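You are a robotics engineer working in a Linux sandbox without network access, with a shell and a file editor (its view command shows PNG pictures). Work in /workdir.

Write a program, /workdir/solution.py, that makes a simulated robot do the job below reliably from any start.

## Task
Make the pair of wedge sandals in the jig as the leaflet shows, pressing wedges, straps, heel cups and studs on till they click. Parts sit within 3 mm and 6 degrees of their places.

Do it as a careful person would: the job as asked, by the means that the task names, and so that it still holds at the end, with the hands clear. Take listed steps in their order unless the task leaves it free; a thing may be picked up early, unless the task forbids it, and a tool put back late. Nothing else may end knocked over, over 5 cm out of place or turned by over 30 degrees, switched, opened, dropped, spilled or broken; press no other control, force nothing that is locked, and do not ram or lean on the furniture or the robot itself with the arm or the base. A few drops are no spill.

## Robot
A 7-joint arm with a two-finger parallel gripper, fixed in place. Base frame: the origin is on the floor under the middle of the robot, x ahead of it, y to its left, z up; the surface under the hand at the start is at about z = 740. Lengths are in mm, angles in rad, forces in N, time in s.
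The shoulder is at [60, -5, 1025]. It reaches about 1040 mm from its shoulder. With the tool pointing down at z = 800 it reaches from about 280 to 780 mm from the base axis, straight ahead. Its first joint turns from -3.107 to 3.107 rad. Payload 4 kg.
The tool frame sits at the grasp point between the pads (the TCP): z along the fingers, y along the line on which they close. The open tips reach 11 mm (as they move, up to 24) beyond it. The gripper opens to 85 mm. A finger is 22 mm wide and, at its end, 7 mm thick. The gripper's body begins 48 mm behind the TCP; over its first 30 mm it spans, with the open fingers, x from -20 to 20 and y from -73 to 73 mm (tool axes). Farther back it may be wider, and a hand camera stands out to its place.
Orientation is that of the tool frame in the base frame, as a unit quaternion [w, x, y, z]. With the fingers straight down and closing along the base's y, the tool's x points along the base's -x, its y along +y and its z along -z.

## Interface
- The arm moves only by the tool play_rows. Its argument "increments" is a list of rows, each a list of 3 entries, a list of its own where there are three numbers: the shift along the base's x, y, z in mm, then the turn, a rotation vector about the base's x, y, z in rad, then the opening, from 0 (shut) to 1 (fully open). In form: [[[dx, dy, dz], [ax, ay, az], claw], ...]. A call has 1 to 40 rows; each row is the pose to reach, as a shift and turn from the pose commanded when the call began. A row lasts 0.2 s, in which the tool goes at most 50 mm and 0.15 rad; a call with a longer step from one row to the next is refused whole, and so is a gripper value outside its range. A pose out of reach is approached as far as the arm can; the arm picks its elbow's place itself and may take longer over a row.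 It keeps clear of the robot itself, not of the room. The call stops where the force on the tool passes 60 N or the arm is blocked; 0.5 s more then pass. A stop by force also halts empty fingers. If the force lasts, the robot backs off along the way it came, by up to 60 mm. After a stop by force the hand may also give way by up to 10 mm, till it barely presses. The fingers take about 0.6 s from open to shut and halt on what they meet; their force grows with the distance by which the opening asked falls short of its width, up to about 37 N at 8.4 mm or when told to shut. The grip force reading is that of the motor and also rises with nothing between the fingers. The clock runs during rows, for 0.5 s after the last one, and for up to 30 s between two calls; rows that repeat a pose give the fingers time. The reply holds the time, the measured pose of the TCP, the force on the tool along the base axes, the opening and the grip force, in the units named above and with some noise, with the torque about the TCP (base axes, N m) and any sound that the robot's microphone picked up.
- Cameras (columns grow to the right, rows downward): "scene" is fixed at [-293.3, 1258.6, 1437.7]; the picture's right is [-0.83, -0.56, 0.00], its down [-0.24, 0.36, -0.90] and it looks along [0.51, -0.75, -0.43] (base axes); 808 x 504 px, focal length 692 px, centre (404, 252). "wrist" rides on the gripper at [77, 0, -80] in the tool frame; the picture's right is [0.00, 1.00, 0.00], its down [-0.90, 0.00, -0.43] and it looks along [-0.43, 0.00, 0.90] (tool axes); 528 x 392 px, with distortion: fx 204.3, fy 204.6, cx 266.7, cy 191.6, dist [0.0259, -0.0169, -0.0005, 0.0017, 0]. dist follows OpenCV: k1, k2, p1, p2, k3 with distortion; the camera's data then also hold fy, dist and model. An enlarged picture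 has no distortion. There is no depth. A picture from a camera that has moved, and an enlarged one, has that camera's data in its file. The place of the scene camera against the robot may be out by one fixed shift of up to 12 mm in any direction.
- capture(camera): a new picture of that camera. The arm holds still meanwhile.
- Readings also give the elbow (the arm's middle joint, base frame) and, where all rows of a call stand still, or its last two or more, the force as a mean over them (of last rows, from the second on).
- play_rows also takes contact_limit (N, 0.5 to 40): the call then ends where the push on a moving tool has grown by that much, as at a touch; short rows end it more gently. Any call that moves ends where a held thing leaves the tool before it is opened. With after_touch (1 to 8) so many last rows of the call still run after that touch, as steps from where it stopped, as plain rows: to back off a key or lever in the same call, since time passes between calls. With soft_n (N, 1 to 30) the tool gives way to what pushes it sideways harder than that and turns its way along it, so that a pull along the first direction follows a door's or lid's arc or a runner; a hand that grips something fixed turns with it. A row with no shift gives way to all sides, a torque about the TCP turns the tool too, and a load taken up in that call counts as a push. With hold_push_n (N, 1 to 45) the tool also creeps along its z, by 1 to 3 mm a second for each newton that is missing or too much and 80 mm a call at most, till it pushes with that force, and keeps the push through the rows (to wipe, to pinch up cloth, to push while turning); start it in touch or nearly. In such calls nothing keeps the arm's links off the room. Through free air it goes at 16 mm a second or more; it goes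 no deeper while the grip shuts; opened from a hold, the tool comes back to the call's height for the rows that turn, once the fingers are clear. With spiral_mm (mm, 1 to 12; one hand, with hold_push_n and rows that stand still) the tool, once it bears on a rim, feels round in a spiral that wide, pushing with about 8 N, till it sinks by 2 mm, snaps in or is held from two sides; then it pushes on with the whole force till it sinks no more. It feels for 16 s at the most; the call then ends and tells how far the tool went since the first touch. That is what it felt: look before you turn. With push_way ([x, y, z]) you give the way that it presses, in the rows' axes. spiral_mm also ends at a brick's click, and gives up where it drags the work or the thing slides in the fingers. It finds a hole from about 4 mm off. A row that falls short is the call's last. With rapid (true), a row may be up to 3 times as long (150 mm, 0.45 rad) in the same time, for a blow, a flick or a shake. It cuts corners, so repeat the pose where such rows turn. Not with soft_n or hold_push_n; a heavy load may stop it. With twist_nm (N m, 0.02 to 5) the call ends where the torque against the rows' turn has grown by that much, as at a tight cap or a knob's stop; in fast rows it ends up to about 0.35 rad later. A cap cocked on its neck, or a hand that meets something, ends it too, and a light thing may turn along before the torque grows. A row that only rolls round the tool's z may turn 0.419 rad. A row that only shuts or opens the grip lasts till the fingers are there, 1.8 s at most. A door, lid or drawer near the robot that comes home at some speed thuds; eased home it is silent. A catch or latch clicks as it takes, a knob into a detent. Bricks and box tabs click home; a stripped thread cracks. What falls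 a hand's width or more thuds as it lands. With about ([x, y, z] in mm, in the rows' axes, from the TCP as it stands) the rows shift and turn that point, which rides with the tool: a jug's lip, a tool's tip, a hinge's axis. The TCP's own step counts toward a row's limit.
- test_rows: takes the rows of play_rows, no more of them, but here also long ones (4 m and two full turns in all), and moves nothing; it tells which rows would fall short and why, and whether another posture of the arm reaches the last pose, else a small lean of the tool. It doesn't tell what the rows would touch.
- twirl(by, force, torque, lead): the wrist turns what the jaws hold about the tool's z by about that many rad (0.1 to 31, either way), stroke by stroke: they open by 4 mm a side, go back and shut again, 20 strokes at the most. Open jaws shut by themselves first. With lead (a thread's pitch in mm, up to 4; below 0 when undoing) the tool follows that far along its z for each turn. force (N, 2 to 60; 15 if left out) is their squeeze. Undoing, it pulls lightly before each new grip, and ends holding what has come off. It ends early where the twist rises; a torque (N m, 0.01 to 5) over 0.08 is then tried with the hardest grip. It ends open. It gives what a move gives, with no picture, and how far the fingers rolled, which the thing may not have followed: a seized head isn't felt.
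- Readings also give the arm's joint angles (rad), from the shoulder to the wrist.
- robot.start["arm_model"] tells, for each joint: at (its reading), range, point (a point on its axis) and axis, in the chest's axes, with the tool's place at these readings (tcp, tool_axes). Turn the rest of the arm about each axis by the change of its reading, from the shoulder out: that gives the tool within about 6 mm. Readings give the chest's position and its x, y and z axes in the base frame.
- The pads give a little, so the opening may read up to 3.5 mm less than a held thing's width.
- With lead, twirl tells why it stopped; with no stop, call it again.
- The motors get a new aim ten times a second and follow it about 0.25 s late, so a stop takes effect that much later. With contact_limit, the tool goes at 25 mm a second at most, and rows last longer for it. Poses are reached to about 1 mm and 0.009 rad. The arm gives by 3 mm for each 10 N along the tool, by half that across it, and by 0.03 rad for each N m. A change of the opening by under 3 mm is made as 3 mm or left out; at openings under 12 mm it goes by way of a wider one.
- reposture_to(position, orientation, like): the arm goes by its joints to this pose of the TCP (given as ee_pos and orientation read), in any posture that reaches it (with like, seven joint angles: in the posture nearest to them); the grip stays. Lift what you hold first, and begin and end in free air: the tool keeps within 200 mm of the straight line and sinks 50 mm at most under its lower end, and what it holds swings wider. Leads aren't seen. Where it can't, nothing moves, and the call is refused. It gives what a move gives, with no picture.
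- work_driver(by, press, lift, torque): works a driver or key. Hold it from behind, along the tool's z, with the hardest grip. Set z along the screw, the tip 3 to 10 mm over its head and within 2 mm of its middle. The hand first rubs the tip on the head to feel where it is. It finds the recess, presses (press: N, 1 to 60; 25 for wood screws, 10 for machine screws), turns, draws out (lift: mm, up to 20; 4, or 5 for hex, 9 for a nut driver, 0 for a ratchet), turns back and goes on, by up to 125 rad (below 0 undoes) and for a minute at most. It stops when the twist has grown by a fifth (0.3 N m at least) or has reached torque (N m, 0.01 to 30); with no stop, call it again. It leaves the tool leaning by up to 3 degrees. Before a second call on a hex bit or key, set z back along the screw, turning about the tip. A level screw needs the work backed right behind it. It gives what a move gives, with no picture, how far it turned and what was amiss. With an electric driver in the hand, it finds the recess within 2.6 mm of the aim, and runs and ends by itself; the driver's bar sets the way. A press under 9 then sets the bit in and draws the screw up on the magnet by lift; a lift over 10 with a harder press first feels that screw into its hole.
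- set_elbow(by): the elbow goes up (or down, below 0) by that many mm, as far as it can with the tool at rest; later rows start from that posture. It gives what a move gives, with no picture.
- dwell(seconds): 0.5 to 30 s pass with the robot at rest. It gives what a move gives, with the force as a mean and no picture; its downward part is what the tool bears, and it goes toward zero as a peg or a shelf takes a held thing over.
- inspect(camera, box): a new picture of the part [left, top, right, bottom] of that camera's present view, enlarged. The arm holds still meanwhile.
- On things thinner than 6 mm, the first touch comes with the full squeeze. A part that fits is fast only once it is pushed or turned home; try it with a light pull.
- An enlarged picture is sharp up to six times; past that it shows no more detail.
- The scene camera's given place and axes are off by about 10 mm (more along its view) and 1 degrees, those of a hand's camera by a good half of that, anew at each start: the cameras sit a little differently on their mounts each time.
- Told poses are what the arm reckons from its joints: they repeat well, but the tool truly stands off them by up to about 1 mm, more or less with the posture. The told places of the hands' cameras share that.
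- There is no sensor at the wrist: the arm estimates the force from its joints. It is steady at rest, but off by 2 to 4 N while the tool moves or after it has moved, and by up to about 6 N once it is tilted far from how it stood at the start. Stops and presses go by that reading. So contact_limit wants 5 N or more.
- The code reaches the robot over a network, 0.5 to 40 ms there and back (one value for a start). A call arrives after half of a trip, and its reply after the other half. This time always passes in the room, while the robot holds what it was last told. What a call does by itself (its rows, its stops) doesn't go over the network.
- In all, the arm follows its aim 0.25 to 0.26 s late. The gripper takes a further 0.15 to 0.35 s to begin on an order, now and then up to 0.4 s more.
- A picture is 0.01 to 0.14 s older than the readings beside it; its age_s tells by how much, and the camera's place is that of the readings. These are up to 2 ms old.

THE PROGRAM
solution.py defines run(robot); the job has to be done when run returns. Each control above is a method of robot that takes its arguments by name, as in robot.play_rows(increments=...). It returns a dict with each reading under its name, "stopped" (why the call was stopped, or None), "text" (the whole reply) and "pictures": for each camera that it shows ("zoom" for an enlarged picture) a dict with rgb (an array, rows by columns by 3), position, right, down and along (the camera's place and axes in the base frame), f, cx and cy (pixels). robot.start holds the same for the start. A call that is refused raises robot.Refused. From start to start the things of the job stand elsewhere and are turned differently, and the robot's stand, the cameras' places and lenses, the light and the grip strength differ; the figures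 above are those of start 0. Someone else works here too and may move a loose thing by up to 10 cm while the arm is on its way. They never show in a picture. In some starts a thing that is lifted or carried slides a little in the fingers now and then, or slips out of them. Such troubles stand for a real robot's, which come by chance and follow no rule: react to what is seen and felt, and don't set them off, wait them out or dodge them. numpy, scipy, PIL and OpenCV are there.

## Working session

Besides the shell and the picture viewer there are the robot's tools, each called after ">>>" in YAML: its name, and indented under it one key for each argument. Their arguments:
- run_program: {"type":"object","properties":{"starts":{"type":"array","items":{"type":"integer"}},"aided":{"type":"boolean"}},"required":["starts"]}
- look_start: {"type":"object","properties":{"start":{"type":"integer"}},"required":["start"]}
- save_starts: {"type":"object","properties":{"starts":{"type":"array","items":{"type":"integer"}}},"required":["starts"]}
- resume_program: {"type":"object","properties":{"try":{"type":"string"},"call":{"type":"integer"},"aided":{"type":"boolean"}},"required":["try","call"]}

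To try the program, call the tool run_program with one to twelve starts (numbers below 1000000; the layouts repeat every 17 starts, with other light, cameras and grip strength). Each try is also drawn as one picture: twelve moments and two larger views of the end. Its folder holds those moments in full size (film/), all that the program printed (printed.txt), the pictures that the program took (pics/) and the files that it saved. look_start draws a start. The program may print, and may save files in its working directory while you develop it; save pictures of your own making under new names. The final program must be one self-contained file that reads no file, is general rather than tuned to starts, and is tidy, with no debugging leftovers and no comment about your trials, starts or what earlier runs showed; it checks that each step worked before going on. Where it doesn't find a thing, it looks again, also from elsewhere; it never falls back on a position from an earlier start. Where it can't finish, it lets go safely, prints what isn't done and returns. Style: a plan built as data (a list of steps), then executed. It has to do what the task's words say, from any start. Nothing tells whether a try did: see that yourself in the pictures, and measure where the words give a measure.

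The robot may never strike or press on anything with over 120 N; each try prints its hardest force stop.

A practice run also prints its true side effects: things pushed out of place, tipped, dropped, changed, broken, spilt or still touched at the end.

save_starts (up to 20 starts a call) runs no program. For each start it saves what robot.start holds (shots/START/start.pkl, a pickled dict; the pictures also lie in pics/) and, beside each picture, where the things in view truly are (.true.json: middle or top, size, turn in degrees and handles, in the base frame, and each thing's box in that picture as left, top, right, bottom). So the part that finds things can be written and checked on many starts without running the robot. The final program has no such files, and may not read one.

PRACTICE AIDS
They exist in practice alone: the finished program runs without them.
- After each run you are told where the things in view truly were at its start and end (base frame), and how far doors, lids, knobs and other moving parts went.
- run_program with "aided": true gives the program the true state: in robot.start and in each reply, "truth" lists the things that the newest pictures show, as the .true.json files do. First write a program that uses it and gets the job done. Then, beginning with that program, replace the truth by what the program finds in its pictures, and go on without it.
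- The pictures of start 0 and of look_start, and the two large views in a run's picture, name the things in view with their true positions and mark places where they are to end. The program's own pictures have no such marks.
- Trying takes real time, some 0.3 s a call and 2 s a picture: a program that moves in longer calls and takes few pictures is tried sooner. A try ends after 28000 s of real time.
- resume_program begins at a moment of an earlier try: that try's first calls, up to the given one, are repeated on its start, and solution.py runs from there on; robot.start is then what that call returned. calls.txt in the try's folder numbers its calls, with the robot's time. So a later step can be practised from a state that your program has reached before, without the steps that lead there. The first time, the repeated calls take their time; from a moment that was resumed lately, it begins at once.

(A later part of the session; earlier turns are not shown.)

```bash
cd /workdir; cat src/b_mesh.py src/d_vision.py
```

```text
# -------------------------------------------------------------------------------- meshes


def area_normal(ring):
    return unit(np.cross(ring, np.roll(ring, -1, 0)).sum(0))


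def cap(ring):
    """Triangles that fill a nearly flat polygon, cut off ear by ear."""
    normal, left, triangles = area_normal(ring), np.array(ring), []
    while len(left) > 2:
        corners = np.stack([np.roll(left, 1, 0), left, np.roll(left, -1, 0)], 1)
        inward = np.cross(normal, np.roll(corners, -1, 1) - corners)
        depth = inward @ left.T - (inward * corners).sum(2)[..., None]
        bulging = (inward[:, 0] * (corners[:, 2] - corners[:, 1])).sum(1) > 1e-9
        blocked = ~bulging | (depth > 1e-9).all(1).any(1)
        ear = np.argmin(np.linalg.norm(corners[:, 0] - corners[:, 2], axis=1) + 1e4 * blocked)
        triangles.append(corners[ear])
        left = np.delete(left, ear, 0)
    return np.array(triangles)


class Mesh:
    """Triangles, and edges as (start, end, normal of one face, normal of the other)."""

    def __init__(self, triangles, edges):
        self.triangles, self.edges = triangles, edges

    def __add__(self, other):
        return Mesh(np.vstack([self.triangles, other.triangles]),
                    np.vstack([self.edges, other.edges]))

    def moved(self, pose):
        """The mesh under any affine map, mirrors and shears included."""
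        triangles = apply(pose, self.triangles)
        normals = unit(self.edges[:, 2:] @ np.linalg.inv(pose[:3, :3]))
        return Mesh(triangles if np.linalg.det(pose) > 0 else triangles[:, ::-1],
                    np.concatenate([apply(pose, self.edges[:, :2]), normals], 1))

    def without_edges(self):
        return Mesh(self.triangles, self.edges[:0])


def joined(meshes):
    return sum(meshes[1:], meshes[0])


def loft(rings):
    """The solid through closed rings of equally many points."""
    rings = np.array(rings, float)
    if area_normal(rings[0]) @ (rings[1] - rings[0]).mean(0) < 0:
        rings = rings[:, ::-1]
    ahead = np.roll(rings, -1, 1)
    a, b, c, d = rings[:-1], ahead[:-1], ahead[1:], rings[1:]
    sides = unit(np.cross(c - a, d - b))
    ends = np.array([-area_normal(rings[0]), area_normal(rings[-1])])[:, None] + 0 * sides[:1]
    bands = np.concatenate([ends[:1], sides, ends[1:]])
    around = np.stack([rings, ahead, bands[:-1], bands[1:]], 2)
    along = np.stack([a, d, np.roll(sides, 1, 1), sides], 2)
    walls = np.stack([np.stack([a, b, c], 2), np.stack([a, c, d], 2)]).reshape(-1, 3, 3)
    return Mesh(np.vstack([walls, cap(rings[0][::-1]), cap(rings[-1])]),
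                np.vstack([around.reshape(-1, 4, 3), along.reshape(-1, 4, 3)]))


def level(outline, z):
    return np.c_[outline, np.zeros(len(outline)) + z]


def inset(outline, by):
    """A counter-clockwise outline with its corners drawn in."""
    along = unit(np.roll(outline, -1, 0) - outline)
    after = np.c_[-along[:, 1], along[:, 0]]
    before = np.roll(after, 1, 0)
    mitre = (before + after) / np.maximum(1 + (before * after).sum(1), 0.5)[:, None]
    return outline + mitre * np.reshape(by, (-1, 1))


def prism(outline, bottom, top, bevel=0.0):
    rings = [level(outline, bottom), level(outline, top - bevel)]
    return loft(rings + ([level(inset(outline, bevel), top)] if np.any(bevel) else []))


def circle(radius, sides=20):
    angle = np.arange(sides) * 2 * np.pi / sides
    return np.c_[np.cos(angle), np.sin(angle)] * radius


def rectangle(x0, x1, y0, y1):
    return np.array([[x0, y0], [x1, y0], [x1, y1], [x0, y1]], float)


def lathe(profile, sides=20):
    return loft([level(circle(radius, sides), z) for radius, z in profile])


def marking(outline, z):
    """A closed line on a level face: a print, or the rim of a hole."""
    ring = level(outline, z)
    up = np.tile(UP, (len(ring), 1))
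    return Mesh(np.zeros((0, 3, 3)), np.stack([ring, np.roll(ring, -1, 0), up, 0 * up], 1))


def arch(span, height, rise, width, thickness, bevel):
    """A band that stands on two legs at z = 0, spans x and is wide along y."""
    angle = np.linspace(0, np.pi, 21)
    a, b = (span - thickness) / 2, rise - thickness / 2
    path = np.c_[a * np.cos(angle), 0 * angle, height - rise + b * np.sin(angle)]
    outward = unit(np.c_[b * np.cos(angle), 0 * angle, a * np.sin(angle)])
    path = np.vstack([[a, 0, 0], path, [-a, 0, 0]])
    outward = np.vstack([outward[0], outward, outward[-1]])
    t, w = thickness / 2, width / 2
    half = np.array([[t, bevel - w], [t, w - bevel], [t - bevel, w], [bevel - t, w]])
    section = np.vstack([half, -half]) if bevel else rectangle(-t, t, -w, w)
    return loft(path[:, None] + outward[:, None] * section[:, :1] + section[:, 1:] * [0, 1, 0])



# -------------------------------------------------------------------------------- vision

CONTRASTS = np.array([[1 / 3, 0.9, 0], [1 / 3, -0.9, -0.9], [1 / 3, 0, 0.9]], np.float32) / 120
TINTS = np.array([[1, -0.5, 1 / 3], [0, 1, 1 / 3], [-1, -0.5, 1 / 3]], np.float32)
COLOURS = {  # ranges of warmth, greenness and brightness, as logs against the blue table
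    "table": ((-0.12, 0.14), (-0.06, 0.05), (-0.9, 0.45)),
    "black": ((0.3, 0.55), (-0.07, 0.04), (-1.3, -0.35)),
    "pale": ((0.36, 0.68), (-0.05, 0.07), (-0.45, 1.2)),
    "wood": ((0.76, 1.12), (-0.02, 0.1), (-0.8, 0.7)),
    "brown": ((1.0, 1.8), (-0.09, 0.1), (-1.3, 0.25)),
    "red": ((0.75, 2.2), (-1.1, -0.27), (-1.6, 0.1)),
    "pink": ((0.6, 1.0), (-0.42, -0.17), (-0.5, 0.7)),
    "brass": ((0.6, 2.0), (0.13, 0.4), (-1.2, 0.9)),
}
SURE, LIKELY, FILLED = 0.7, 0.5, 0.6
COLOUR_BLUR = np.array([0.1, 0.04, 0.2], np.float32)
FREE = np.array([8, 8, 8, 0.3, 0.3, 0.3])
LEVEL = np.array([3, 3, 2, 0.004, 0.004, 0.03])
FLAT = np.array([8, 8, 0.3, 0.003, 0.003, 0.3])


def paint(shape, triangles):
    """The mask of those triangles, given in pixels, that face the viewer."""
    mask = np.zeros(shape, np.uint8)
    a, b = triangles[:, 1] - triangles[:, 0], triangles[:, 2] - triangles[:, 0]
    facing = triangles[a[:, 0] * b[:, 1] < a[:, 1] * b[:, 0]]
    for triangle in np.round(facing * 8).astype(np.int32):
        cv2.fillConvexPoly(mask, triangle, 1, cv2.LINE_8, 3)
    return mask


def grown(mask, by):
    size = 2 * int(round(by)) + 1
    return cv2.dilate(mask, cv2.getStructuringElement(cv2.MORPH_ELLIPSE, (size, size)))


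def hidden(points, triangles):
    """Which points lie behind any of the triangles, all in the camera's frame."""
    rays = (points[:, :2] / points[:, 2:]).astype(np.float32)
    triangles = triangles[triangles[..., 2].min(1) > 10]
    flat = (triangles[..., :2] / triangles[..., 2:]).astype(np.float32)
    low, high = flat.min(1), flat.max(1)
    keep = (low < rays.max(0)).all(1) & (high > rays.min(0)).all(1)
    keep[keep] = np.linalg.det(triangles[keep]) < -1e-3
    triangles, low, high = triangles[keep], low[keep], high[keep]
    u, v = rays[:, :1], rays[:, 1:]
    i, k = np.nonzero((u > low[:, 0]) & (u < high[:, 0]) & (v > low[:, 1]) & (v < high[:, 1]))
    shares = np.einsum("ni,nij->nj", points[i], np.linalg.inv(triangles)[k])
    behind = np.zeros(len(points), bool)
    behind[i[(shares >= 0).all(1) & (shares.sum(1) > 1.0003)]] = True
    return behind


class Thing:
    """Something at a pose. support: the share of its edges that a picture bore out."""

    def __init__(self, kind, pose, support=1.0, seen=1.0, information=None):
        self.kind, self.pose = kind, pose
        self.support, self.seen, self.information = support, seen, information

    @property
    def centre(self):
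        return apply(self.pose, self.kind.centre)

    @property
    def triangles(self):
        return apply(self.pose, self.kind.mesh.triangles)


class View:
    """A picture without distortion, its camera's pose and the fingers in front of it."""

    def __init__(self, picture, pose, fingers, blue):
        self.pose, self.fingers, self.f = pose, fingers, picture["f"]
        self.middle = np.array([picture["cx"], picture["cy"]]) - 0.5
        rgb = cv2.GaussianBlur(picture["rgb"].astype(np.float32), (0, 0), 0.7)
        self.shape, self.contrast = rgb.shape[:2], rgb @ CONTRASTS
        tint = np.log(rgb + 6) @ TINTS
        self.open = grown(self.silhouette(fingers), self.f / 60) == 0
        table = (abs(tint - blue) < [0.12, 0.06, 0.8]).all(2) & self.open
        self.blue = np.median(tint[table], 0) if table.mean() > 0.04 else blue
        self.tint, self.likenesses = tint - self.blue, {}

    def pixels(self, points):
        local = apply(inverse(self.pose), points)
        return local[..., :2] / np.maximum(local[..., 2:], 1) * self.f + self.middle

    def inside(self, pixels, margin=3):
        return ((pixels > margin) & (pixels < np.array(self.shape[::-1]) - 1 - margin)).all(-1)

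    def on_level(self, pixels, z):
        rays = level((pixels - self.middle) / self.f, 1) @ self.pose[:3, :3].T
        return self.pose[:3, 3] + rays * (z - self.pose[2, 3]) / np.minimum(rays[:, 2:], -0.1)

    def grain(self, point):
        """The size of a pixel at this point."""
        return max(apply(inverse(self.pose), point)[2], 30) / self.f

    def silhouette(self, triangles):
        ahead = apply(inverse(self.pose), triangles)[..., 2].min(1) > 10
        return paint(self.shape, self.pixels(triangles[ahead]))

    def likeness(self, colour):
        if colour not in self.likenesses:
            low, high = np.array(COLOURS[colour], np.float32).T
            excess = (self.tint - np.clip(self.tint, low, high)) / COLOUR_BLUR
            self.likenesses[colour] = np.exp(-(excess ** 2).sum(2)).astype(np.float32)
        return self.likenesses[colour]

    def table_top(self):
        """The mask of the table with all that is on it."""
        table = cv2.erode((self.likeness("table") > 0.7).astype(np.uint8), np.ones((5, 5)))
        if table.any():
            cv2.fillConvexPoly(table, cv2.convexHull(cv2.findNonZero(table)), 1)
        return self.open & (table > 0)

    def edges(self, kind, pose, screens):
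        """Points along the edges that should show, with their directions, in the thing's frame.

        Also tells for each which way is outward, if it is on the outline, and what share
        of the edges is neither out of the picture nor behind the screens.
        """
        eye = apply(inverse(pose), self.pose[:3, 3])
        start, end, one, other = kind.mesh.edges.transpose(1, 0, 2)
        front, front_too = [(normal * (eye - start)).sum(1) > 0 for normal in (one, other)]
        crease = ((one * other).sum(1) < 0.35) | (abs((one - other) @ pose[2, :3]) > 0.5)
        shown = np.flatnonzero((front != front_too) | (front & crease))
        length = np.linalg.norm(np.cross((end - start)[shown], unit(eye - start[shown])), axis=1)
        run = np.cumsum(length)
        spacing = max(3 * self.grain(apply(pose, kind.centre)), run[-1] / 700)
        at = np.arange(spacing / 2, run[-1], spacing)
        k = np.searchsorted(run, at)
        i = shown[k]
        points = end[i] + (start - end)[i] * ((run[k] - at) / length[k])[:, None]
        outward = (one + other)[i] * ((front != front_too) & other.any(1))[i, None]
        local = inverse(self.pose) @ pose
        own = ~hidden(apply(local, points), apply(local, kind.mesh.triangles))
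        covered = hidden(apply(local, points), apply(inverse(self.pose), np.vstack([self.fingers, *screens])))
        keep = own & ~covered & self.inside(self.pixels(apply(pose, points)))
        return points[keep], unit(end - start)[i][keep], outward[keep], keep.sum() / max(own.sum(), 1)

    def nearest_edges(self, pixels, across, reach):
        """How far along `across` each pixel is from an edge in the picture, and how sure that is."""
        steps = np.arange(-np.ceil(reach) - 1.5, np.ceil(reach) + 1.6, 0.5)
        sideways = np.array([-1.3, 0, 1.3])[:, None, None, None] * (across[:, ::-1] * [1, -1])[:, None]
        grid = (pixels[:, None] + across[:, None] * steps[:, None] + sideways).astype(np.float32)
        left, centre, right = [cv2.remap(self.contrast, lane, None, cv2.INTER_LINEAR,
                                         borderMode=cv2.BORDER_REPLICATE) for lane in grid]
        profile = (left + centre + right) / 3
        slope = np.linalg.norm(profile[:, 2:] - profile[:, :-2], axis=2)
        peaks = (slope[:, 1:-1] >= slope[:, 2:]) & (slope[:, 1:-1] > slope[:, :-2])
        best = np.argmax(peaks * np.sqrt(slope[:, 1:-1]) * np.exp(-(steps[2:-2] / reach) ** 2), 1)
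        row = np.arange(len(best))
        before, peak, after = (slope[row, best + k] for k in range(3))
        offset = steps[best + 2] + 0.25 * (before - after) / np.minimum(before - 2 * peak + after, -1e-6)
        askew = np.linalg.norm((left - right)[row, best + 2], axis=1) / 2.6
        return offset, peaks[row, best] * np.clip((peak - 1.2 * askew - 0.008) / 0.025, 0, 1)

    def fit(self, kind, guess, spread, reach, screens=()):
        """The thing as the edges show it, at most about `reach` mm from the guess.

        spread: how far it may be shifted along and turned about the base's axes.
        """
        pose, moved, camera = guess, np.zeros(7), self.pose
        grain = self.grain(apply(guess, kind.centre))
        prior = np.diag(1 / np.r_[spread, 0.25 * grain] ** 2)
        finest = max(0.4, 1.5 * grain)
        for step, span in enumerate([*np.geomspace(max(reach, finest), finest, 6), finest]):
            if step % 3 == 0:
                points, directions, outward, seen = self.edges(kind, pose, screens)
                if len(points) < 8:
                    return Thing(kind, guess, 0, seen)
            world = apply(pose, points)
            pixels = self.pixels(world)
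            along = unit(self.pixels(apply(pose, points + 0.1 * directions)) - pixels)
            across = along[:, ::-1] * [1, -1]
            offset, sure = self.nearest_edges(pixels, across, max(span / grain, 2))
            found = (pixels + across * offset[:, None] - self.middle) / self.f
            planes = unit(np.c_[across, -(across * found).sum(1)]) @ camera[:3, :3].T
            centre = apply(pose, kind.centre)
            swelling = np.sign((planes * (outward @ pose[:3, :3].T)).sum(1))
            error = ((world - camera[:3, 3]) * planes).sum(1) + swelling * moved[6]
            jacobian = np.c_[planes, np.cross(world - centre, planes), swelling]
            scale = 0.45 * span
            weight = sure / (1 + (error / scale) ** 2) ** 2 / (2 * scale) ** 2
            information = jacobian.T @ (jacobian * weight[:, None]) + prior
            change = -np.linalg.solve(information, jacobian.T @ (weight * error) + prior @ moved)
            moved += change
            pose = shift(*centre) @ nudge(change[:6]) @ shift(*-centre) @ pose
        support = np.mean(sure * np.exp(-(error / (0.6 * finest)) ** 2))
        return Thing(kind, pose, support, seen, np.linalg.inv(np.linalg.inv(information)[:6, :6]))

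    def filling(self, thing, screens=()):
        """What share of the thing's visible surface has its colour."""
        local = inverse(self.pose)
        points = apply(thing.pose, thing.kind.points[::max(len(thing.kind.points) // 400, 1)])
        covered = hidden(apply(local, points), apply(local, np.vstack([self.fingers, *screens])))
        pixels = self.pixels(points)
        u, v = np.round(pixels[self.inside(pixels, 0) & ~covered]).astype(int).T
        return grown(self.likeness(thing.kind.colour), 1)[v, u].mean() if len(u) else 0.0

    def locate(self, kind, guess, floor, reach, screens=()):
        """The better of two fits: at rest on the floor, or propped up in any way."""
        flat = self.fit(kind, kind.resting(guess, floor), FLAT, reach, screens)
        if not kind.pinches:
            return flat
        free = self.fit(kind, guess, FREE, reach, screens)
        free = self.fit(kind, free.pose, FREE, reach / 2, screens)
        sunk = apply(free.pose, kind.corners)[:, 2].min() < floor - 3
        return flat if sunk or free.support < flat.support + 0.04 else free

    def guesses(self, kind, evidence, spot, reach):
        """Poses of rest near the spot, best first, by how well the silhouette covers the evidence."""
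        cell, eye = max(0.8, kind.radius / 32), self.pose[:3, 3]

        def shadow(points):
            return (eye + (points - eye) * (eye[2] - spot[2]) / np.maximum(eye[2] - points[..., 2:], 40))[..., :2]

        found = []
        for down in kind.downs:
            rest = kind.standing(align(down, -UP), np.zeros(3))
            whole = 2 * np.pi / (len(kind.symmetries) if abs(down[2]) > 0.99 else 1)
            yaws = np.linspace(0, whole, int(np.ceil(whole / 0.17)) * (1 + (kind.radius > 80)), False)
            poses = [shift(*spot) @ turn(z=yaw) @ rest for yaw in yaws]
            centre = apply(poses[0], kind.centre)
            shapes = (shadow(np.array([apply(pose, kind.mesh.triangles) for pose in poses])) - shadow(centre)) / cell
            half, slack = int(min(abs(shapes).max(), 90)) + 4, int(reach / cell) + 1
            steps = np.arange(-half - slack, half + slack + 1) * cell
            grid = np.dstack([*np.meshgrid(steps, -steps) + shadow(centre)[:, None, None], 0 * steps + 0 * steps[:, None] + spot[2]])
            patch = cv2.remap(evidence, self.pixels(grid).astype(np.float32), None, cv2.INTER_LINEAR)
            for pose, shape in zip(poses, shapes):
                body = paint((2 * half + 1,) * 2, shape * [1, -1] + half)
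                ring = grown(body, 3) - body
                kernel = (0.65 * body / body.sum() - 0.35 * ring / ring.sum()).astype(np.float32)
                _, score, _, (u, v) = cv2.minMaxLoc(cv2.matchTemplate(patch, kernel, cv2.TM_CCORR))
                by = np.array([u - slack, slack - v]) * cell * (eye[2] - centre[2]) / (eye[2] - spot[2])
                found.append((score, shift(*by) @ pose))
        return sorted(found, key=lambda item: -item[0])

    def search(self, kind, guesses, spread):
        """The best fit of a large thing to some rough guesses, if one is good."""
        fits = []
        for _, pose in distinct(kind, guesses):
            for reach in (28, 12, 4):
                thing = self.fit(kind, pose, 2 * spread, reach)
                pose = thing.pose
            fits.append(thing)
        return max((t for t in fits if t.support > LIKELY and t.seen > 0.4), key=lambda t: t.support, default=None)
```

```bash
cd /workdir; cat src/e_scene.py src/f_arm.py
```

```text
# --------------------------------------------------------------------------------- scene

TABLE = 740.0


class Terrain:
    """The height of everything on the table, widened by several margins."""

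    MARGINS = 1, 4, 8, 22

    def __init__(self, things, floor):
        points = np.vstack([[[0, 0, floor]]] + [apply(t.pose, t.kind.points) for t in things])
        self.floor, self.origin = floor, points[:, :2].min(0) - 30
        cells = np.round(points[:, :2] - self.origin).astype(int)
        heights = np.full(cells.max(0) + 30, floor, np.float32)
        np.maximum.at(heights, tuple(cells.T), points[:, 2].astype(np.float32))
        self.heights = {}
        for margin, by in zip(self.MARGINS, np.diff(self.MARGINS, prepend=0)):
            square = np.ones((2 * by + 1,) * 2, np.uint8)
            heights = self.heights[margin] = grown(heights, by) if 1 < by < 5 else cv2.dilate(heights, square)

    def clearance(self, points, margin):
        """How far the points are above the terrain, at the least, along their last but one axis."""
        heights = self.heights[margin]
        cells = np.clip((points[..., :2] - self.origin + 0.5).astype(int), 0, np.array(heights.shape) - 1)
        return (points[..., 2] - heights[cells[..., 0], cells[..., 1]]).min(-1)


class Scene:
    """What is known to be on the table: loose things, and the jig with what sits in it."""

    def __init__(self):
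        self.loose, self.fixed, self.floor = [], [], TABLE

    def terrain(self, without=None):
        return Terrain([t for t in self.loose + self.fixed if t is not without], self.floor)

    def find(self, kind):
        return [t for t in self.loose if t.kind is kind]

    def spots(self, jig, kind, terrain):
        """Free places beside the jig to rest a part: the roomiest on either side."""
        ring = np.vstack([level(circle(r, 40), terrain.floor + 0.5) for r in np.arange(0, kind.radius + 120, 15)])
        found = []
        for side in (-1, 1):
            places = apply(jig, [(side * x, y, -JIG_THICKNESS) for x in range(210, 520, 20) for y in range(-60, 61, 20)])
            places[:, 2] = terrain.floor
            blocked = terrain.clearance((places * [1, 1, 0])[:, None, None] + ring[:, None], 8) < 0
            room = np.where(blocked, np.linalg.norm(ring[:, :2], axis=1), kind.radius + 120).min(1) - kind.radius
            best = np.argmax(room - 0.25 * abs(np.linalg.norm((places - SHOULDER)[:, :2], axis=1) - 560))
            found += [places[best]] if room[best] > 0 else []
        return found

    def screens(self, view, kind, pose, without=None):
        """The triangles of the things that may stand before something at this pose."""
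        eye, centre = view.pose[:3, 3], apply(pose, kind.centre)
        sight = unit(centre - eye)
        return [t.triangles for t in self.loose + self.fixed if t is not without
                and np.linalg.norm(np.cross(t.centre - eye, sight)) < t.kind.radius + kind.radius]

    def check(self, view, kind, guess, reach, without=None):
        """Fits a guess to the view. The support is nil where the colour is not there."""
        screens = self.screens(view, kind, guess, without)
        thing = view.locate(kind, guess, self.floor, reach, screens)
        if view.filling(thing, screens) < FILLED:
            thing.support = 0.0
        return thing

    def furnish(self, view, jig):
        """Finds the leaflet and the shoe box behind the jig, which the hand has to keep clear of."""
        evidence = (1 - 2 * view.likeness("table")) * view.table_top()
        for kind in (KINDS["leaflet"], KINDS["box"]):
            guesses = [(score, pose) for x in range(-600, 601, 200)
                       for score, pose in view.guesses(kind, evidence, apply(jig, [x, 430, -JIG_THICKNESS]), 130)
                       if any(abs(heading(inverse(jig) @ pose @ s)) < 0.7 for s in kind.symmetries)]
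            thing = view.search(kind, sorted(guesses, key=lambda item: -item[0]), FLAT)
            if thing:
                self.fixed.append(thing)
                evidence = evidence * (1 - view.silhouette(thing.triangles))

    def update(self, view, kinds):
        """Follows the known things in the view, drops those that are gone and adds new ones."""
        doubted = []
        for thing in list(self.loose):
            if view.inside(view.pixels(apply(thing.pose, thing.kind.corners))).mean() < 0.5:
                continue
            again = self.check(view, thing.kind, thing.pose, 3, thing)
            if again.seen < max(0.5, thing.seen - 0.3):
                continue
            if again.support >= LIKELY:
                thing.pose, thing.support, thing.seen = again.pose, again.support, again.seen
            if again.support < SURE and thing.kind.pinches:
                self.loose.remove(thing)
                doubted += [thing] if again.support else []
        found = self.discover(view, kinds)
        for thing in doubted:
            rivals = [t for t in found if overlap(t, thing)]
            if all(t.support < thing.support for t in rivals):
                self.loose = [t for t in self.loose if t not in rivals] + [thing]

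    def discover(self, view, kinds):
        """Explains patches of colour that no known thing covers, the largest kinds first."""
        table_top = view.table_top()
        masks, found = {t: grown(view.silhouette(t.triangles), 2) > 0 for t in self.loose + self.fixed}, []
        kinds = sorted(kinds, key=lambda kind: -kind.area)
        for colour, large in dict.fromkeys((k.colour, k.radius > 140) for k in kinds):
            failed = np.zeros(view.shape, bool)
            while True:
                known = [mask for t, mask in masks.items() if colour == "wood" or not is_board(t.kind)]
                free = table_top & ~np.any([np.zeros(view.shape, bool)] + known, 0)
                wanted = [k for k in kinds if (k.colour, k.radius > 140) == (colour, large)
                          and (k.pinches or not any(t.kind is k for t in masks))]
                patch = largest_patch(free & ~failed & (view.likeness(colour) > 0.5))
                pixels = np.argwhere(patch)[:, ::-1]
                area = len(pixels) and len(pixels) * view.grain(view.on_level(pixels, self.floor).mean(0)) ** 2
                wanted = [k for k in wanted if area > 0.3 * k.area]
                if not wanted:
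                    break
                evidence = (2 * grown(view.likeness(colour), 1) - 1) * free
                thing = self.explain(view, wanted, pixels, evidence)
                if thing:
                    self.loose.append(thing)
                    found.append(thing)
                    masks[thing] = grown(view.silhouette(thing.triangles), 2) > 0
                if not thing or not (masks[thing] & patch).any():
                    failed |= patch
        return found

    def explain(self, view, kinds, pixels, evidence):
        """The thing that fits best to a patch of colour, if any fits."""
        guesses = []
        for kind in kinds:
            ground = view.on_level(pixels, self.floor + min(kind.radius / 4, 12))[:, :2]
            spot, extent = [*(ground.min(0) + ground.max(0)) / 2, self.floor], np.ptp(ground, axis=0).max()
            ranked = view.guesses(kind, evidence, spot, max(0.5 * kind.radius, (extent - kind.radius) / 2))
            centre = apply(ranked[0][1], kind.centre)[:2]
            if np.linalg.norm(centre - spot[:2]) > 15:
                ranked = view.guesses(kind, evidence, [*centre, self.floor], 0.4 * kind.radius)
            guesses += [(score, kind, pose) for score, pose in distinct(kind, ranked)]
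        best = max(score for score, _, _ in guesses)
        rough = [view.fit(kind, pose, FLAT, 3 + kind.radius / 15, self.screens(view, kind, pose))
                 for score, kind, pose in guesses if score > max(0.2, best - 0.25)]
        rough = sorted((t for t in rough if t.support > 0.15), key=lambda t: -t.support)[:3]
        things = [self.check(view, t.kind, t.pose, 3 + t.kind.radius / 25) for t in rough]
        things = [t for t in things if t.support > LIKELY and t.seen > (0.55 if t.kind.pinches else 0.3)
                  and not any(overlap(t, other) for other in self.loose + self.fixed)]
        return max(things, key=lambda t: t.support, default=None)


def is_board(kind):
    return kind.colour == "wood" and not kind.pinches


def largest_patch(mask):
    count, labels, stats, _ = cv2.connectedComponentsWithStats(mask.astype(np.uint8))
    return mask & (labels == 1 + np.argmax(stats[1:, 4])) if count > 1 else mask


def mismatch(kind, a, b):
    """How far the points of a thing lie apart in two poses, at most, its symmetry aside."""
    corners = kind.corners[::5]
    return min(np.linalg.norm(apply(a @ s, corners) - apply(b, corners), axis=1).max() for s in kind.symmetries)


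def distinct(kind, ranked):
    """The best four of the ranked guesses that differ clearly."""
    chosen = []
    for score, pose in ranked:
        if len(chosen) < 4 and all(mismatch(kind, pose, other) > 0.25 * kind.radius for _, other in chosen):
            chosen.append((score, pose))
    return chosen


def overlap(a, b):
    """Whether two things claim the same room."""
    if np.linalg.norm(a.centre - b.centre) > a.kind.radius + b.kind.radius:
        return False
    small, large = sorted((a, b), key=lambda t: t.kind.radius)
    tree = cKDTree(apply(large.pose, large.kind.points[::1 + len(large.kind.points) // 8000]))
    points = apply(small.pose, small.kind.points[::1 + len(small.kind.points) // 300])
    return np.isfinite(tree.query(points, distance_upper_bound=2.5)[0]).mean() > (0.6 if is_board(large.kind) else 0.3)

# ----------------------------------------------------------------------------------- arm

DOWN = turn(x=np.pi)
SHOULDER = np.array([60.0, 0.0, 1025.0])
UPPER_ARM, FOREARM, HAND = 420.8, 314.3, 309.5
WIDEST = 85.0
CLEAR_FIELD = unit([-0.14, 0, 1])
ROW_LENGTH, ROW_TURN, ROWS_A_CALL = 47.0, 0.14, 21
FINGER = loft([level(rectangle(-x, x, inner, outer), -back) for back, x, inner, outer in (
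    (0, 11, 0, 7), (12, 11, 0, 8), (37, 11, 0, 19), (39, 20, 1, 25), (52, 20, 1, 31), (66, 20, 0, 31))])
PALM = prism(rectangle(-20, 20, -62, 62), -85, -52)
BODY = joined([PALM, prism(circle(47), -360, -72),
               prism(rectangle(45, 95, -20, 20), -100, -62), prism(rectangle(-57, -35, -25, 25), -110, -66)])
FINGER_POINTS = np.vstack([FINGER.edges[:, 0], thinned(cloud(FINGER), 7),
                           thinned(cloud(prism(rectangle(-11, 11, 0, 7), -9, 0)), 3)])
BODY_POINTS = np.vstack([BODY.edges[:, 0], thinned(cloud(BODY), 18)])


class Trouble(Exception):
    """Something did not go as planned; the step has to be taken up anew."""


class Missing(Trouble):
    """A part is not where it was last seen."""


def fingertip(width):
    """How far the fingertips reach beyond the TCP."""
    return np.sqrt(57.15 ** 2 - (np.clip(width, 0, WIDEST) / 2 - 5) ** 2) - 32.6


def fingers(points, width):
    """Points of one finger, given from the middle of its tip's inner edge, for both fingers."""
    one = points + np.stack([0 * width, width / 2, fingertip(width)], -1)[..., None, :]
    return np.concatenate([one, one * [-1, -1, 1]], -2)


def azimuth(point):
    return np.arctan2(point[1] - SHOULDER[1], point[0] - SHOULDER[0])


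def posture(tool):
    """The joint angles for tool poses, with the elbow straight up."""
    wrist = tool[..., :3, 3] - HAND * tool[..., :3, 2] - SHOULDER
    span = np.linalg.norm(wrist, axis=-1)
    bend = np.clip((span ** 2 - UPPER_ARM ** 2 - FOREARM ** 2) / (2 * UPPER_ARM * FOREARM), -1, 1)
    q1, q4 = np.arctan2(wrist[..., 1], wrist[..., 0]), np.arccos(bend)
    q2 = np.arccos(wrist[..., 2] / span) - np.arctan2(FOREARM * np.sin(q4), UPPER_ARM + FOREARM * bend)
    forearm = Rotation.from_euler("ZY", np.stack([q1, q2 + q4], -1).reshape(-1, 2))
    m = forearm.inv().as_matrix().reshape(*q1.shape, 3, 3) @ tool[..., :3, :3]
    q5, q6 = -np.arctan2(m[..., 1, 2], m[..., 0, 2]), np.arccos(np.clip(m[..., 2, 2], -1, 1))
    return np.stack([q1, q2, 0 * q1, q4, q5, q6, np.arctan2(m[..., 2, 1], m[..., 2, 0])], -1)


def tool_pose(q):
    upper = shift(*SHOULDER) @ turn(z=q[0]) @ turn(y=q[1]) @ shift(z=UPPER_ARM)
    lower = upper @ turn(y=q[3]) @ shift(z=FOREARM)
    return lower @ turn(z=-q[4]) @ turn(y=q[5]) @ turn(z=np.pi - q[6]) @ shift(z=HAND)


def reachable(tool):
    """Whether the arm gets there well within its joints' ranges and with its wrist bent."""
    q = posture(tool)
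    return ((q > [-2.6, -1, -1, 0.25, -1.9, 0.22, -2.7]) & (q < [2.6, 2.1, 1, 2.47, 1.9, 1.92, 2.7])).all(-1)


def in_rows(path, length=ROW_LENGTH):
    """Poses along a path, after its first, that are one row apart."""
    apart = [max(distance / length, angle / ROW_TURN, 1e-6) for distance, angle in map(difference, path, path[1:])]
    run, path = np.cumsum([0] + apart), np.array(path)
    at = np.linspace(0, run[-1], int(np.ceil(run[-1])) + 1)[1:]
    turns = Slerp(run, Rotation.from_matrix(path[:, :3, :3]))(at).as_matrix()
    places = np.transpose([np.interp(at, run, path[:, k, 3]) for k in range(3)])
    return list(map(frame, turns, places))


class Arm:
    """Moves the arm and works its camera. load: the thing held, with its pose in the tool's frame."""

    def __init__(self, robot):
        self.robot, self.opening, self.load, self.share = robot, WIDEST, None, 1.0
        self.read(robot.start)
        self.aim = self.tool
        self.lens = picture = robot.start["pictures"]["wrist"]
        axes = Rotation.from_matrix(np.transpose([picture[k] for k in ("right", "down", "along")]))
        self.mount = inverse(self.tool) @ frame(axes.as_matrix(), picture["position"])
        tint = (np.log(cv2.blur(picture["rgb"], (5, 5)) + 6.0) @ TINTS).reshape(-1, 3)
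        tint = tint[tint[:, 2] > np.median(tint[:, 2]) - 0.3]
        self.blue = np.median(tint[tint[:, 0] < np.percentile(tint[:, 0], 20)], 0)

    def read(self, reply):
        self.tool = frame(Rotation.from_quat(np.roll(reply["orientation"], -1)).as_matrix(), reply["ee_pos"])
        self.joints, self.width = np.array(reply["joint angles"]), reply["grip_width"]
        self.force, self.squeeze = np.array(reply["force"]), reply["grip_force"]
        return reply

    def play(self, poses, **options):
        """Plays the poses as rows, in as many calls as it takes. Tells the last reply.

        Rows count from the pose last commanded; `aim` keeps track of that.
        """
        for first in range(0, len(poses), ROWS_A_CALL):
            batch = poses[first:first + ROWS_A_CALL]
            rows = [[(pose[:3, 3] - self.aim[:3, 3]).tolist(), rotation_vector(pose @ inverse(self.aim)).tolist(),
                     float(self.opening / WIDEST)] for pose in batch]
            reply = self.read(self.robot.play_rows(increments=rows, **options))
            self.aim = batch[-1].copy()
            if reply["stopped"] or "hold_push_n" in options:
                self.aim[2, 3] = self.tool[2, 3]
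            distance, angle = difference(self.aim, self.tool)
            self.aim = between(self.aim, self.tool, 0.2 if distance < 2 and angle < 0.015 else 1)
            if reply["stopped"]:
                break
        return reply

    def move(self, poses):
        stopped = self.play(poses)["stopped"]
        if stopped:
            raise Trouble(stopped)

    def line(self, goal, length=ROW_LENGTH):
        self.move(in_rows([self.aim, goal], length) + [goal])

    def lower(self, goal, creep):
        """Goes down to the goal, slowly for the last mm, till it touches. Tells whether it did."""
        near = [shift(z=creep) @ goal] if self.aim[2, 3] > goal[2, 3] + creep + 1 else []
        rows = (in_rows([self.aim] + near, 5) if near else []) + in_rows((near or [self.aim]) + [goal], 1.2)
        return bool(self.play(rows, contact_limit=6)["stopped"])

    def grip(self, opening):
        self.opening = np.clip(opening, 0, WIDEST)
        return self.play([self.aim])

    def unwind(self, goal):
        """Goes to a pose in free air by the joints, to take up the usual posture there."""
        quaternion = np.roll(Rotation.from_matrix(goal[:3, :3]).as_quat(), 1)
        self.read(self.robot.reposture_to(position=goal[:3, 3].tolist(), orientation=quaternion.tolist(),
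                                          like=posture(goal).tolist()))
        self.aim = self.tool

    def travel(self, goal, terrain):
        """Rises clear of the terrain, swings over as the joints would, and comes down on the goal."""
        start, end = posture(self.tool), posture(goal)
        roll = self.joints[6] + self.joints[4] - start[4]
        start[6] = roll + wrap(start[6] - roll)
        path = [tool_pose(q) for q in np.linspace(start, end, 3 + int(abs(end - start).max() / 0.04))]
        points = np.vstack([BODY_POINTS, fingers(FINGER_POINTS, self.width), fingers(FINGER_POINTS, self.opening)]
                           + ([apply(self.load.pose, thinned(self.load.kind.points, 8))] if self.load else []))
        swept = np.array([apply(pose, points) for pose in path])
        lift = np.maximum(15 - terrain.clearance(swept, 22), terrain.floor + 55 - swept[..., 2].min(1)).clip(0)
        lift = ndimage.maximum_filter1d(lift, 5)
        lift = np.minimum(np.maximum.accumulate(lift), np.maximum.accumulate(lift[::-1])[::-1])
        path = [shift(z=up) @ pose for up, pose in zip(lift, path)]
        rise = in_rows([self.aim, path[0]]) + path[:1] if lift[0] > 3 else []
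        fall = path[-1:] + in_rows([path[-1], goal]) if lift[-1] > 3 else []
        across = in_rows((path if rise else [self.aim] + path[1:])[:None if fall else -1] + ([] if fall else [goal]))
        self.move(rise + across + fall + [goal])
        distance, angle = difference(self.tool, goal)
        if distance > 5 or angle > 0.05:
            raise Trouble("the arm fell short")

    def viewpoint(self, target, distance, lean=0.0, lean_to=0.0, spin=0.0):
        """The tool pose that has the target amid the camera's clear field.

        lean_to, where the fingers lean to, and spin, where the camera is, count from straight outward.
        """
        rotation = turn(z=azimuth(target) + lean_to) @ turn(y=-lean) @ turn(z=spin - lean_to) @ DOWN
        return shift(*target - apply(rotation, self.mount[:3, 3] + distance * CLEAR_FIELD)) @ rotation

    def view(self, points=None):
        """An enlarged picture that just holds the points, or all that the camera sees."""
        camera, size = self.tool @ self.mount, np.array(self.lens["rgb"].shape[1::-1])
        low, high = np.zeros(2), size
        if points is not None:
            local = apply(inverse(camera), points)
            pixels = local[:, :2] / np.maximum(local[:, 2:], 10) * self.lens["f"] + [self.lens["cx"], self.lens["cy"]]
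            pixels = np.clip(pixels, 0, size)
            extent = size * max((np.ptp(pixels, axis=0) / size).max(), 1 / 6)
            low = np.clip((pixels.min(0) + pixels.max(0) - extent) / 2, 0, size - extent)
            high = low + extent
        reply = self.robot.inspect(camera="wrist", box=[int(round(v)) for v in (*low, *high)])
        hand = fingers(FINGER.triangles.reshape(-1, 3), self.width).reshape(-1, 3, 3)
        view = View(reply["pictures"]["zoom"], camera, apply(self.tool, np.vstack([hand, PALM.triangles])), self.blue)
        self.blue = view.blue
        return view
```

```bash
cd /workdir; cat src/g_planner.py src/h_job.py
```

```text
# ------------------------------------------------------------------------------- planner

LEANS = np.radians([0, 15, -15, 30, -30, 45, -45, 60, -60])
PAD, TIP_GAP, SIDE_GAP, HOP = 11.0, 0.6, 5.0, 6.0


class Grasp(NamedTuple):
    """The tool's pose in a thing's frame, with the thing's width between the pads."""
    pose: np.ndarray
    width: float
    price: float
    to_seat: bool

    @property
    def opening(self):
        return np.clip(self.width + 2 * SIDE_GAP, 13, WIDEST)


def grasps_on(kind, pose, floor):
    """All ways to take a thing that lies at this pose, with the fingertips off the floor."""
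    found, points = [], apply(pose, kind.points[::1 + len(kind.points) // 15000])
    for pinch in kind.pinches:
        point, y = apply(pose, pinch.point), pose[:3, :3] @ unit(pinch.axis)
        if abs(y[2]) > 0.5:
            continue
        near = points[abs((points - point) @ y) < pinch.reach] - point
        across = near[np.linalg.norm(np.cross(near, y), axis=1) < 4] @ y
        room = point[2] - floor - TIP_GAP - abs(y[2]) * (np.ptp(across) / 2 + SIDE_GAP + 7)
        for lean in LEANS:
            z = apply(turn(*y * lean), unit(y * y[2] - UP))
            x = np.cross(y, z) * (-1 if np.cross(y, z)[2] > 0 else 1)
            side = np.clip((room + pinch.depth * z[2]) / max(-x[2], 1e-6), min(pinch.depth, PAD), PAD)
            share = min(1, room / -(pinch.depth * z[2] + side * x[2]))
            if share < 0.35:
                continue
            tips = share * (pinch.depth * z + side * x) - PAD * x if lean else share * pinch.depth * z
            held = near[(abs((near - tips) @ x) < PAD) & ((near - tips) @ z < 0)] @ y
            if len(held) < 10 or np.ptp(held) > WIDEST - 5:
                continue
            position = point + tips + y * (held.min() + held.max()) / 2 - z * fingertip(np.ptp(held))
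            found += [Grasp(inverse(pose) @ frame(np.c_[np.cross(way, z), way, z], position), np.ptp(held),
                            pinch.price + 6 * (1 - share), pinch.to_seat) for way in (y, -y)]
    return found


def prices(kind, grasps, poses, terrain):
    """The price of each grasp on a thing at each of the poses, which are all tilted alike."""
    held = np.array([grasp.pose for grasp in grasps])
    tools = np.array(poses)[:, None] @ held
    opened = fingers(FINGER_POINTS, np.array([grasp.opening for grasp in grasps]))
    shut = fingers(FINGER_POINTS, np.array([grasp.width for grasp in grasps]))

    def placed(tool, points):
        return points @ tool[:, :3, :3].transpose(0, 2, 1) + tool[:, None, :3, 3]

    itself = Terrain([Thing(kind, poses[0])], terrain.floor)
    fine = (itself.clearance(placed(tools[0], opened), 1) > 0) & (itself.clearance(placed(tools[0], BODY_POINTS), 1) > 4)
    fine = fine & reachable(tools) & reachable(shift(z=70) @ tools)
    result = np.full(fine.shape, np.inf)
    for row, tool, chosen in zip(result, tools, fine):
        if chosen.any():
            tool = tool[chosen]
            tips, body = placed(tool, np.hstack([opened[chosen], shut[chosen]])), placed(tool, BODY_POINTS)
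            q = posture(tool)
            price = (3 * (terrain.clearance(tips, 4) < 0) + 1.0 * (terrain.clearance(tips, 8) < 0)
                     + 1.0 * (terrain.clearance(body, 22) < 15) + 2 * np.arccos(-tool[:, 2, 2].clip(-1, 1)) ** 2
                     + 0.1 * abs(q[:, 6]) + 2 * (q[:, 5] < 0.4) + 2 * (q[:, 5] > 1.75) + 2 * (q[:, 3] < 0.45))
            row[chosen] = np.where((terrain.clearance(tips, 1) > 0) & (terrain.clearance(body, 8) > 5), price, np.inf)
    return result


class Move(NamedTuple):
    """One carry of a part: to its seat, or to a resting place for a new grip. price: of the whole way."""
    price: float
    grasp: Grasp = None
    goal: np.ndarray = None
    seats: bool = False


class Route:
    """The cheapest ways to get a sort of part to a seat."""

    def __init__(self, kind, seat, spots, terrain):
        self.kind, self.terrain, self.known = kind, terrain, {}
        self.seats = [seat @ symmetry for symmetry in kind.symmetries]
        self.rests = [[kind.standing(turn(z=yaw) @ align(down, -UP) @ symmetry, spot)
                       for spot in spots for yaw in np.arange(12) * np.pi / 6]
                      for down in kind.downs if spots
                      for symmetry in (kind.symmetries if abs(down[2]) < 0.5 else [np.eye(4)])]

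    def onward(self, grasps, hops, slack=0.0):
        """The price from each grasp on: for each of the like seats, then for each resting pose."""
        def placing(poses):
            return prices(self.kind, grasps, shift(z=slack) @ poses, self.terrain)

        lean = np.arccos([np.clip(-grasp.pose[2, 2], -1, 1) for grasp in grasps])
        allowed = np.array([grasp.to_seat for grasp in grasps]) & (lean < self.kind.seat_lean + slack / 20)
        return np.vstack([np.where(allowed, placing(self.seats) + 12 * lean ** 2, np.inf)]
                         + [placing(rests) + HOP + self.remaining(n, hops - 1)[:, None]
                            for n, rests in enumerate(self.rests) if hops])

    def taking(self, poses, terrain):
        """The grasps that can take the part from any of these poses, and their prices at each."""
        grasps = grasps_on(self.kind, poses[0], terrain.floor)
        if not grasps:
            return [], None
        price = prices(self.kind, grasps, poses, terrain) + [grasp.price for grasp in grasps]
        useful = np.isfinite(price).any(0)
        return [grasp for grasp, use in zip(grasps, useful) if use], price[:, useful]

    def remaining(self, n, hops):
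        """The price of the way on from each resting pose of one sort."""
        if (n, hops) not in self.known:
            grasps, price = self.taking(self.rests[n], self.terrain)
            self.known[n, hops] = ((price + self.onward(grasps, hops).min(0)).min(1) if grasps
                                   else np.full(len(self.rests[n]), np.inf))
        return self.known[n, hops]

    def cheapest(self, grasps, price, tool=None, slack=0.0):
        best = Move(np.inf)
        for hops in range(3):
            if grasps and best.price - price.min() > hops * HOP:
                total = price + self.onward(grasps, hops, slack)
                goals = sum(self.rests, self.seats)[:len(total)]
                if tool is not None:
                    total += [[apart(tool, goal @ grasps[0].pose)] for goal in goals]
                goal, n = np.unravel_index(np.argmin(total), total.shape)
                if total[goal, n] < best.price:
                    best = Move(total[goal, n], grasps[n], goals[goal], goal < len(self.seats))
        return best

    def from_pose(self, pose, terrain, tool):
        grasps, price = self.taking([pose], terrain)
        return self.cheapest(grasps, price + [apart(tool, pose @ g.pose) for g in grasps]) if grasps else Move(np.inf)

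    def from_hand(self, grasp, tool):
        return self.cheapest([grasp], np.zeros(1), tool, 2.0)


def apart(a, b):
    """A price for the way between two poses, that keeps a plan from wavering."""
    distance, angle = difference(a, b)
    return min(distance / 150, 1) + min(2 * angle, 1) + 0.1 * angle

# ----------------------------------------------------------------------------------- job

CALIBRATION_VIEWS = (0.5, np.pi / 2, 1.7), (0.45, np.pi, 0.2), (0.15, 0, -0.2), (0.5, -np.pi / 2, -1.7)
SURVEY = [(x, 0) for x in range(520, -521, -260)] + [(x, 290) for x in range(-520, 521, 260)]


def jig_in(view, near, reach):
    """The jig as a camera sees it whose own pose may still be well off."""
    kind, evidence = KINDS["jig"], (2 * view.likeness("wood") - 1) * view.open
    jig = view.search(kind, view.guesses(kind, evidence, [*near, TABLE], reach), FREE)
    return jig if jig and jig.support > SURE else None


def calibrated(sightings, mount):
    """The camera's mount and the jig's pose that agree best with all sightings of the jig."""
    def errors(x):
        jig, parts = sightings[0][1].pose @ nudge(x[6:]), [x[:6] / np.repeat([20, 0.05], 3)]
        parts.append(jig[:2, 2] / 0.0005)
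        for tool, seen in sightings:
            pose = tool @ mount @ nudge(x[:6]) @ inverse(tool @ mount) @ seen.pose
            error = np.r_[pose[:3, 3] - jig[:3, 3], rotation_vector(pose @ inverse(jig))]
            spread = np.linalg.inv(seen.information) + np.diag(np.repeat([0.35, 0.0015], 3) ** 2)
            parts.append(np.linalg.solve(np.linalg.cholesky(spread), error))
        return np.concatenate(parts)

    best = least_squares(errors, np.zeros(12), x_scale=np.tile(np.repeat([1, 0.003], 3), 2))
    return mount @ nudge(best.x[:6]), sightings[0][1].pose @ nudge(best.x[6:]), abs(best.fun).max()


class Job:
    def __init__(self, robot):
        self.arm, self.scene, self.jig = Arm(robot), Scene(), None

    def find_jig(self):
        """Looks from where the arm is, then all round, till the jig is seen."""
        arm = self.arm
        for bearing in (None, 0.0, 0.7, -0.7, 1.4, -1.4):
            if bearing is not None:
                arm.unwind(arm.viewpoint(apply(turn(z=bearing), [450, 0, TABLE]), 440))
            jig = jig_in(arm.view(), arm.tool[:2, 3], 450)
            if jig:
                return jig
        raise Trouble("the jig is not to be seen")

    def calibrate(self):
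        """Finds the jig's pose and the camera's true place on the hand from several views."""
        arm, jig, sightings = self.arm, self.find_jig(), []
        for n, (lean, lean_to, spin) in enumerate(CALIBRATION_VIEWS[::-1 if arm.joints[6] > 0 else 1]):
            poses = [arm.viewpoint(jig.centre, 330, lean * part, lean_to, spin) for part in (1, 0.7, 0.4, 0)]
            pose = next((pose for pose in poses if reachable(pose)), poses[-1])
            if n:
                arm.travel(pose, self.scene.terrain())
            else:
                arm.unwind(pose)
            seen = jig_in(arm.view(apply(jig.pose, 1.1 * jig.kind.corners)), jig.centre[:2], 70)
            if seen:
                sightings.append((arm.tool, seen))
        if len(sightings) < 3:
            raise Trouble("the camera could not be calibrated")
        arm.mount, pose, _ = calibrated(sightings, arm.mount)
        self.jig = Thing(jig.kind, pose)
        self.scene.fixed, self.scene.floor = [self.jig], pose[2, 3] - JIG_THICKNESS

    def look_at(self, target, distance=400, spin=None, lean_to=0.0):
        """Takes in what lies round a point of the table, from as steeply above as the arm can."""
        arm, terrain = self.arm, self.scene.terrain()
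        if spin is None:
            spin = wrap(heading(self.jig.pose) + np.pi / 2 - azimuth(target))
        for lean in np.arange(0.1, 0.9, 0.1):
            pose = arm.viewpoint(target, distance, lean, lean_to, spin)
            if reachable(pose) and terrain.clearance(apply(pose, BODY_POINTS), 22) > 20:
                arm.travel(pose, terrain)
                field = level(rectangle(-0.6, 0.34, -0.6, 0.6), 1) * distance
                view = arm.view(apply(pose @ shift(*arm.mount[:3, 3]), field))
                self.scene.update(view, LOOSE_KINDS)
                return view

    def survey(self):
        arm, target = self.arm, apply(self.jig.pose, [100, 400, 0])
        ahead = wrap(heading(self.jig.pose) + np.pi / 2 - azimuth(target))
        arm.travel(arm.viewpoint(target, 620, 0.7, ahead, ahead), self.scene.terrain())
        self.scene.furnish(arm.view(), self.jig.pose)
        for x, y in SURVEY:
            self.look_at(apply(self.jig.pose, [x, y, -JIG_THICKNESS]))

    def glance(self, centre, radius):
        """Takes in what lies round a point, from where the hand is."""
        around = centre + level(circle(radius, 12), 0)
        self.scene.update(self.arm.view(np.vstack([around, around + 20 * UP])), LOOSE_KINDS)

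    def route(self, step):
        terrain = Terrain([t for t in self.scene.loose + self.scene.fixed], self.scene.floor)
        return Route(step.kind, self.jig.pose @ step.seat, self.scene.spots(self.jig.pose, step.kind, terrain), terrain)

    def approach(self, route):
        """Goes over the part that is best to take, till a look from there bears the plan out."""
        arm, scene, looked = self.arm, self.scene, None
        for _ in range(6):
            options = [(route.from_pose(t.pose, scene.terrain(t), arm.tool), t) for t in scene.find(route.kind)]
            if not options:
                raise Missing(f"no {route.kind.name} is to be seen")
            move, thing = min(options, key=lambda option: option[0].price - 4 * option[1].support)
            if not move.grasp:
                raise Trouble(f"the {route.kind.name} can't be taken")
            hover = shift(z=40 + thing.kind.radius / 2) @ thing.pose @ move.grasp.pose
            arm.opening = move.grasp.opening
            distance, angle = difference(hover, arm.tool)
            if looked is not None and distance < 15 and angle < 0.3:
                return thing, move.grasp
            arm.travel(hover, scene.terrain())
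            self.glance(thing.centre, thing.kind.radius + 35)
            looked = thing
        raise Trouble(f"the {route.kind.name} does not keep its place")

    def pick(self, thing, grasp):
        arm, kind, goal = self.arm, thing.kind, thing.pose @ grasp.pose
        shut, opened = [apply(goal, fingers(FINGER_POINTS, width))[:, 2].min() - self.scene.floor
                        for width in (grasp.width, grasp.opening)]
        arm.line(shift(z=apply(thing.pose, kind.corners)[:, 2].max() - self.scene.floor + 12) @ goal, 20)
        if shut < 1.2:
            touched = arm.lower(shift(z=-opened - 4) @ goal, 7)
            off = arm.tool[2, 3] - goal[2, 3] + opened
            blocked, goal = off > 2.5, shift(z=off * touched) @ goal
        else:
            blocked = arm.lower(goal, 1)
        if blocked:
            arm.line(shift(z=50) @ arm.aim)
            raise Trouble("the fingers met something")
        if shut < 1.2:
            arm.line(goal)
        arm.grip((1 - kind.give) * grasp.width if kind.give else 0)
        arm.share = (arm.width - 0.7) / grasp.width if kind.give else 1.0
        if not (arm.squeeze > 2 if kind.give else -4.5 < arm.width - grasp.width < 3):
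            arm.grip(grasp.opening)
            arm.line(shift(z=50) @ arm.aim)
            raise Trouble("the grip missed")
        self.scene.loose.remove(thing)
        arm.load = Thing(kind, inverse(arm.tool) @ thing.pose)
        arm.line(shift(z=25) @ arm.aim, 10)

    def check_load(self, points=()):
        """Measures how the part sits in the fingers. Gives the picture, which also holds the points."""
        arm, kind = self.arm, self.arm.load.kind
        pose = arm.tool @ arm.load.pose
        corners = apply(pose, kind.centre + (kind.corners - kind.centre) * (1 + 8 / kind.radius))
        view = arm.view(np.vstack([corners, *points]))
        shape = kind.squeezed(inverse(arm.load.pose), arm.share)
        held = view.fit(shape, view.fit(shape, pose, FREE, 4).pose, FREE, 1.5)
        if held.support < LIKELY:
            raise Trouble(f"the {kind.name} is not seen in the hand")
        arm.load = Thing(kind, inverse(arm.tool) @ held.pose, held.support)
        return view

    def carry(self, step, route, grasp):
        """Takes the part over its seat, or over a resting place if the grip does not do for that."""
        arm, checked = self.arm, False
        for _ in range(5):
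            move = route.from_hand(grasp._replace(pose=inverse(arm.load.pose)), arm.tool)
            if not move.grasp:
                raise Trouble("there is nowhere to put the part")
            hover = shift(z=step.entry * move.seats + 18) @ move.goal @ move.grasp.pose
            distance, angle = difference(hover, arm.tool)
            if checked and distance < 15 and angle < 0.3:
                return move
            arm.travel(hover, self.scene.terrain())
            checked = self.check_load()
        raise Trouble("the part does not keep its place in the hand")

    def release(self, grasp):
        arm = self.arm
        thing, arm.load = Thing(arm.load.kind, arm.tool @ arm.load.pose), None
        arm.grip(grasp.opening)
        top = apply(thing.pose, thing.kind.corners)[:, 2].max()
        arm.line(shift(z=max(top - arm.tool[2, 3], 0) + 45) @ arm.aim, 15)
        return thing

    def rest(self, move):
        """Sets the part down on the table."""
        arm, goal = self.arm, move.goal @ move.grasp.pose
        arm.line(shift(z=12) @ goal, 20)
        arm.lower(shift(z=-4) @ goal, 7)
        thing = self.release(move.grasp)
        thing.pose = thing.kind.resting(thing.pose, self.scene.floor)
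        self.scene.loose.append(thing)

    def base_of(self, step):
        seat = (self.jig.pose @ step.seat)[:3, 3]
        return min((t for t in self.scene.fixed if t.kind is step.base), key=lambda t: np.linalg.norm(t.centre - seat))

    def correction(self, view, step, part):
        """How the seat lies in this picture, as against where it was thought to be."""
        base = self.base_of(step)
        screens = self.scene.screens(view, base.kind, base.pose, base) + [part.triangles]
        seen = view.fit(base.kind, base.pose, LEVEL, 2.5, screens)
        return seen.pose @ inverse(base.pose) if seen.support > LIKELY else np.eye(4)

    def aim(self, step, seat):
        """Lines the part up just over its seat. Tells the tool's pose that would have it seated."""
        arm, goal = self.arm, seat @ inverse(self.arm.load.pose)
        for _ in range(4):
            arm.line(shift(z=step.entry + 6) @ goal, 10)
            view = self.check_load([apply(seat, step.kind.corners * [1.3, 1.3, 1] - 10 * UP)])
            held = Thing(step.kind, arm.tool @ arm.load.pose)
            before, goal = goal, self.correction(view, step, held) @ seat @ inverse(arm.load.pose)
            distance, angle = difference(before, goal)
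            if distance < 1.5 and angle < 0.03:
                break
        arm.line(shift(z=step.entry + 3) @ goal, 1.5)
        return goal

    def insert(self, step, move):
        arm = self.arm
        goal = self.aim(step, move.goal)
        arm.lower(shift(z=-3) @ goal, step.entry + 6)
        if arm.tool[2, 3] - goal[2, 3] > (4 if step.clicks else 1):
            arm.play([arm.aim] * 2, hold_push_n=12, spiral_mm=2)
        if step.clicks:
            for force in (20, 32, 45):
                reply = arm.play([arm.aim] * 10, hold_push_n=force)
                if "click" in reply["text"]:
                    break
        thing = self.release(move.grasp)
        self.verify(step, move.goal)

    def verify(self, step, seat):
        view = self.arm.view(apply(seat, step.kind.centre + (step.kind.corners - step.kind.centre) * 1.4))
        screens = self.scene.screens(view, step.kind, seat)
        part = view.fit(step.kind, view.fit(step.kind, seat, FREE, 4, screens).pose, FREE, 1.5, screens)
        self.last = inverse(self.correction(view, step, part) @ seat) @ part.pose, part.support
        self.scene.fixed.append(Thing(step.kind, seat))

    def do(self, step):
        route = self.route(step)
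        for _ in range(5):
            thing, grasp = self.approach(route)
            self.pick(thing, grasp)
            move = self.carry(step, route, grasp)
            if move.seats:
                return self.insert(step, move)
            self.rest(move)
        raise Trouble("no grip was found that seats the part")
```

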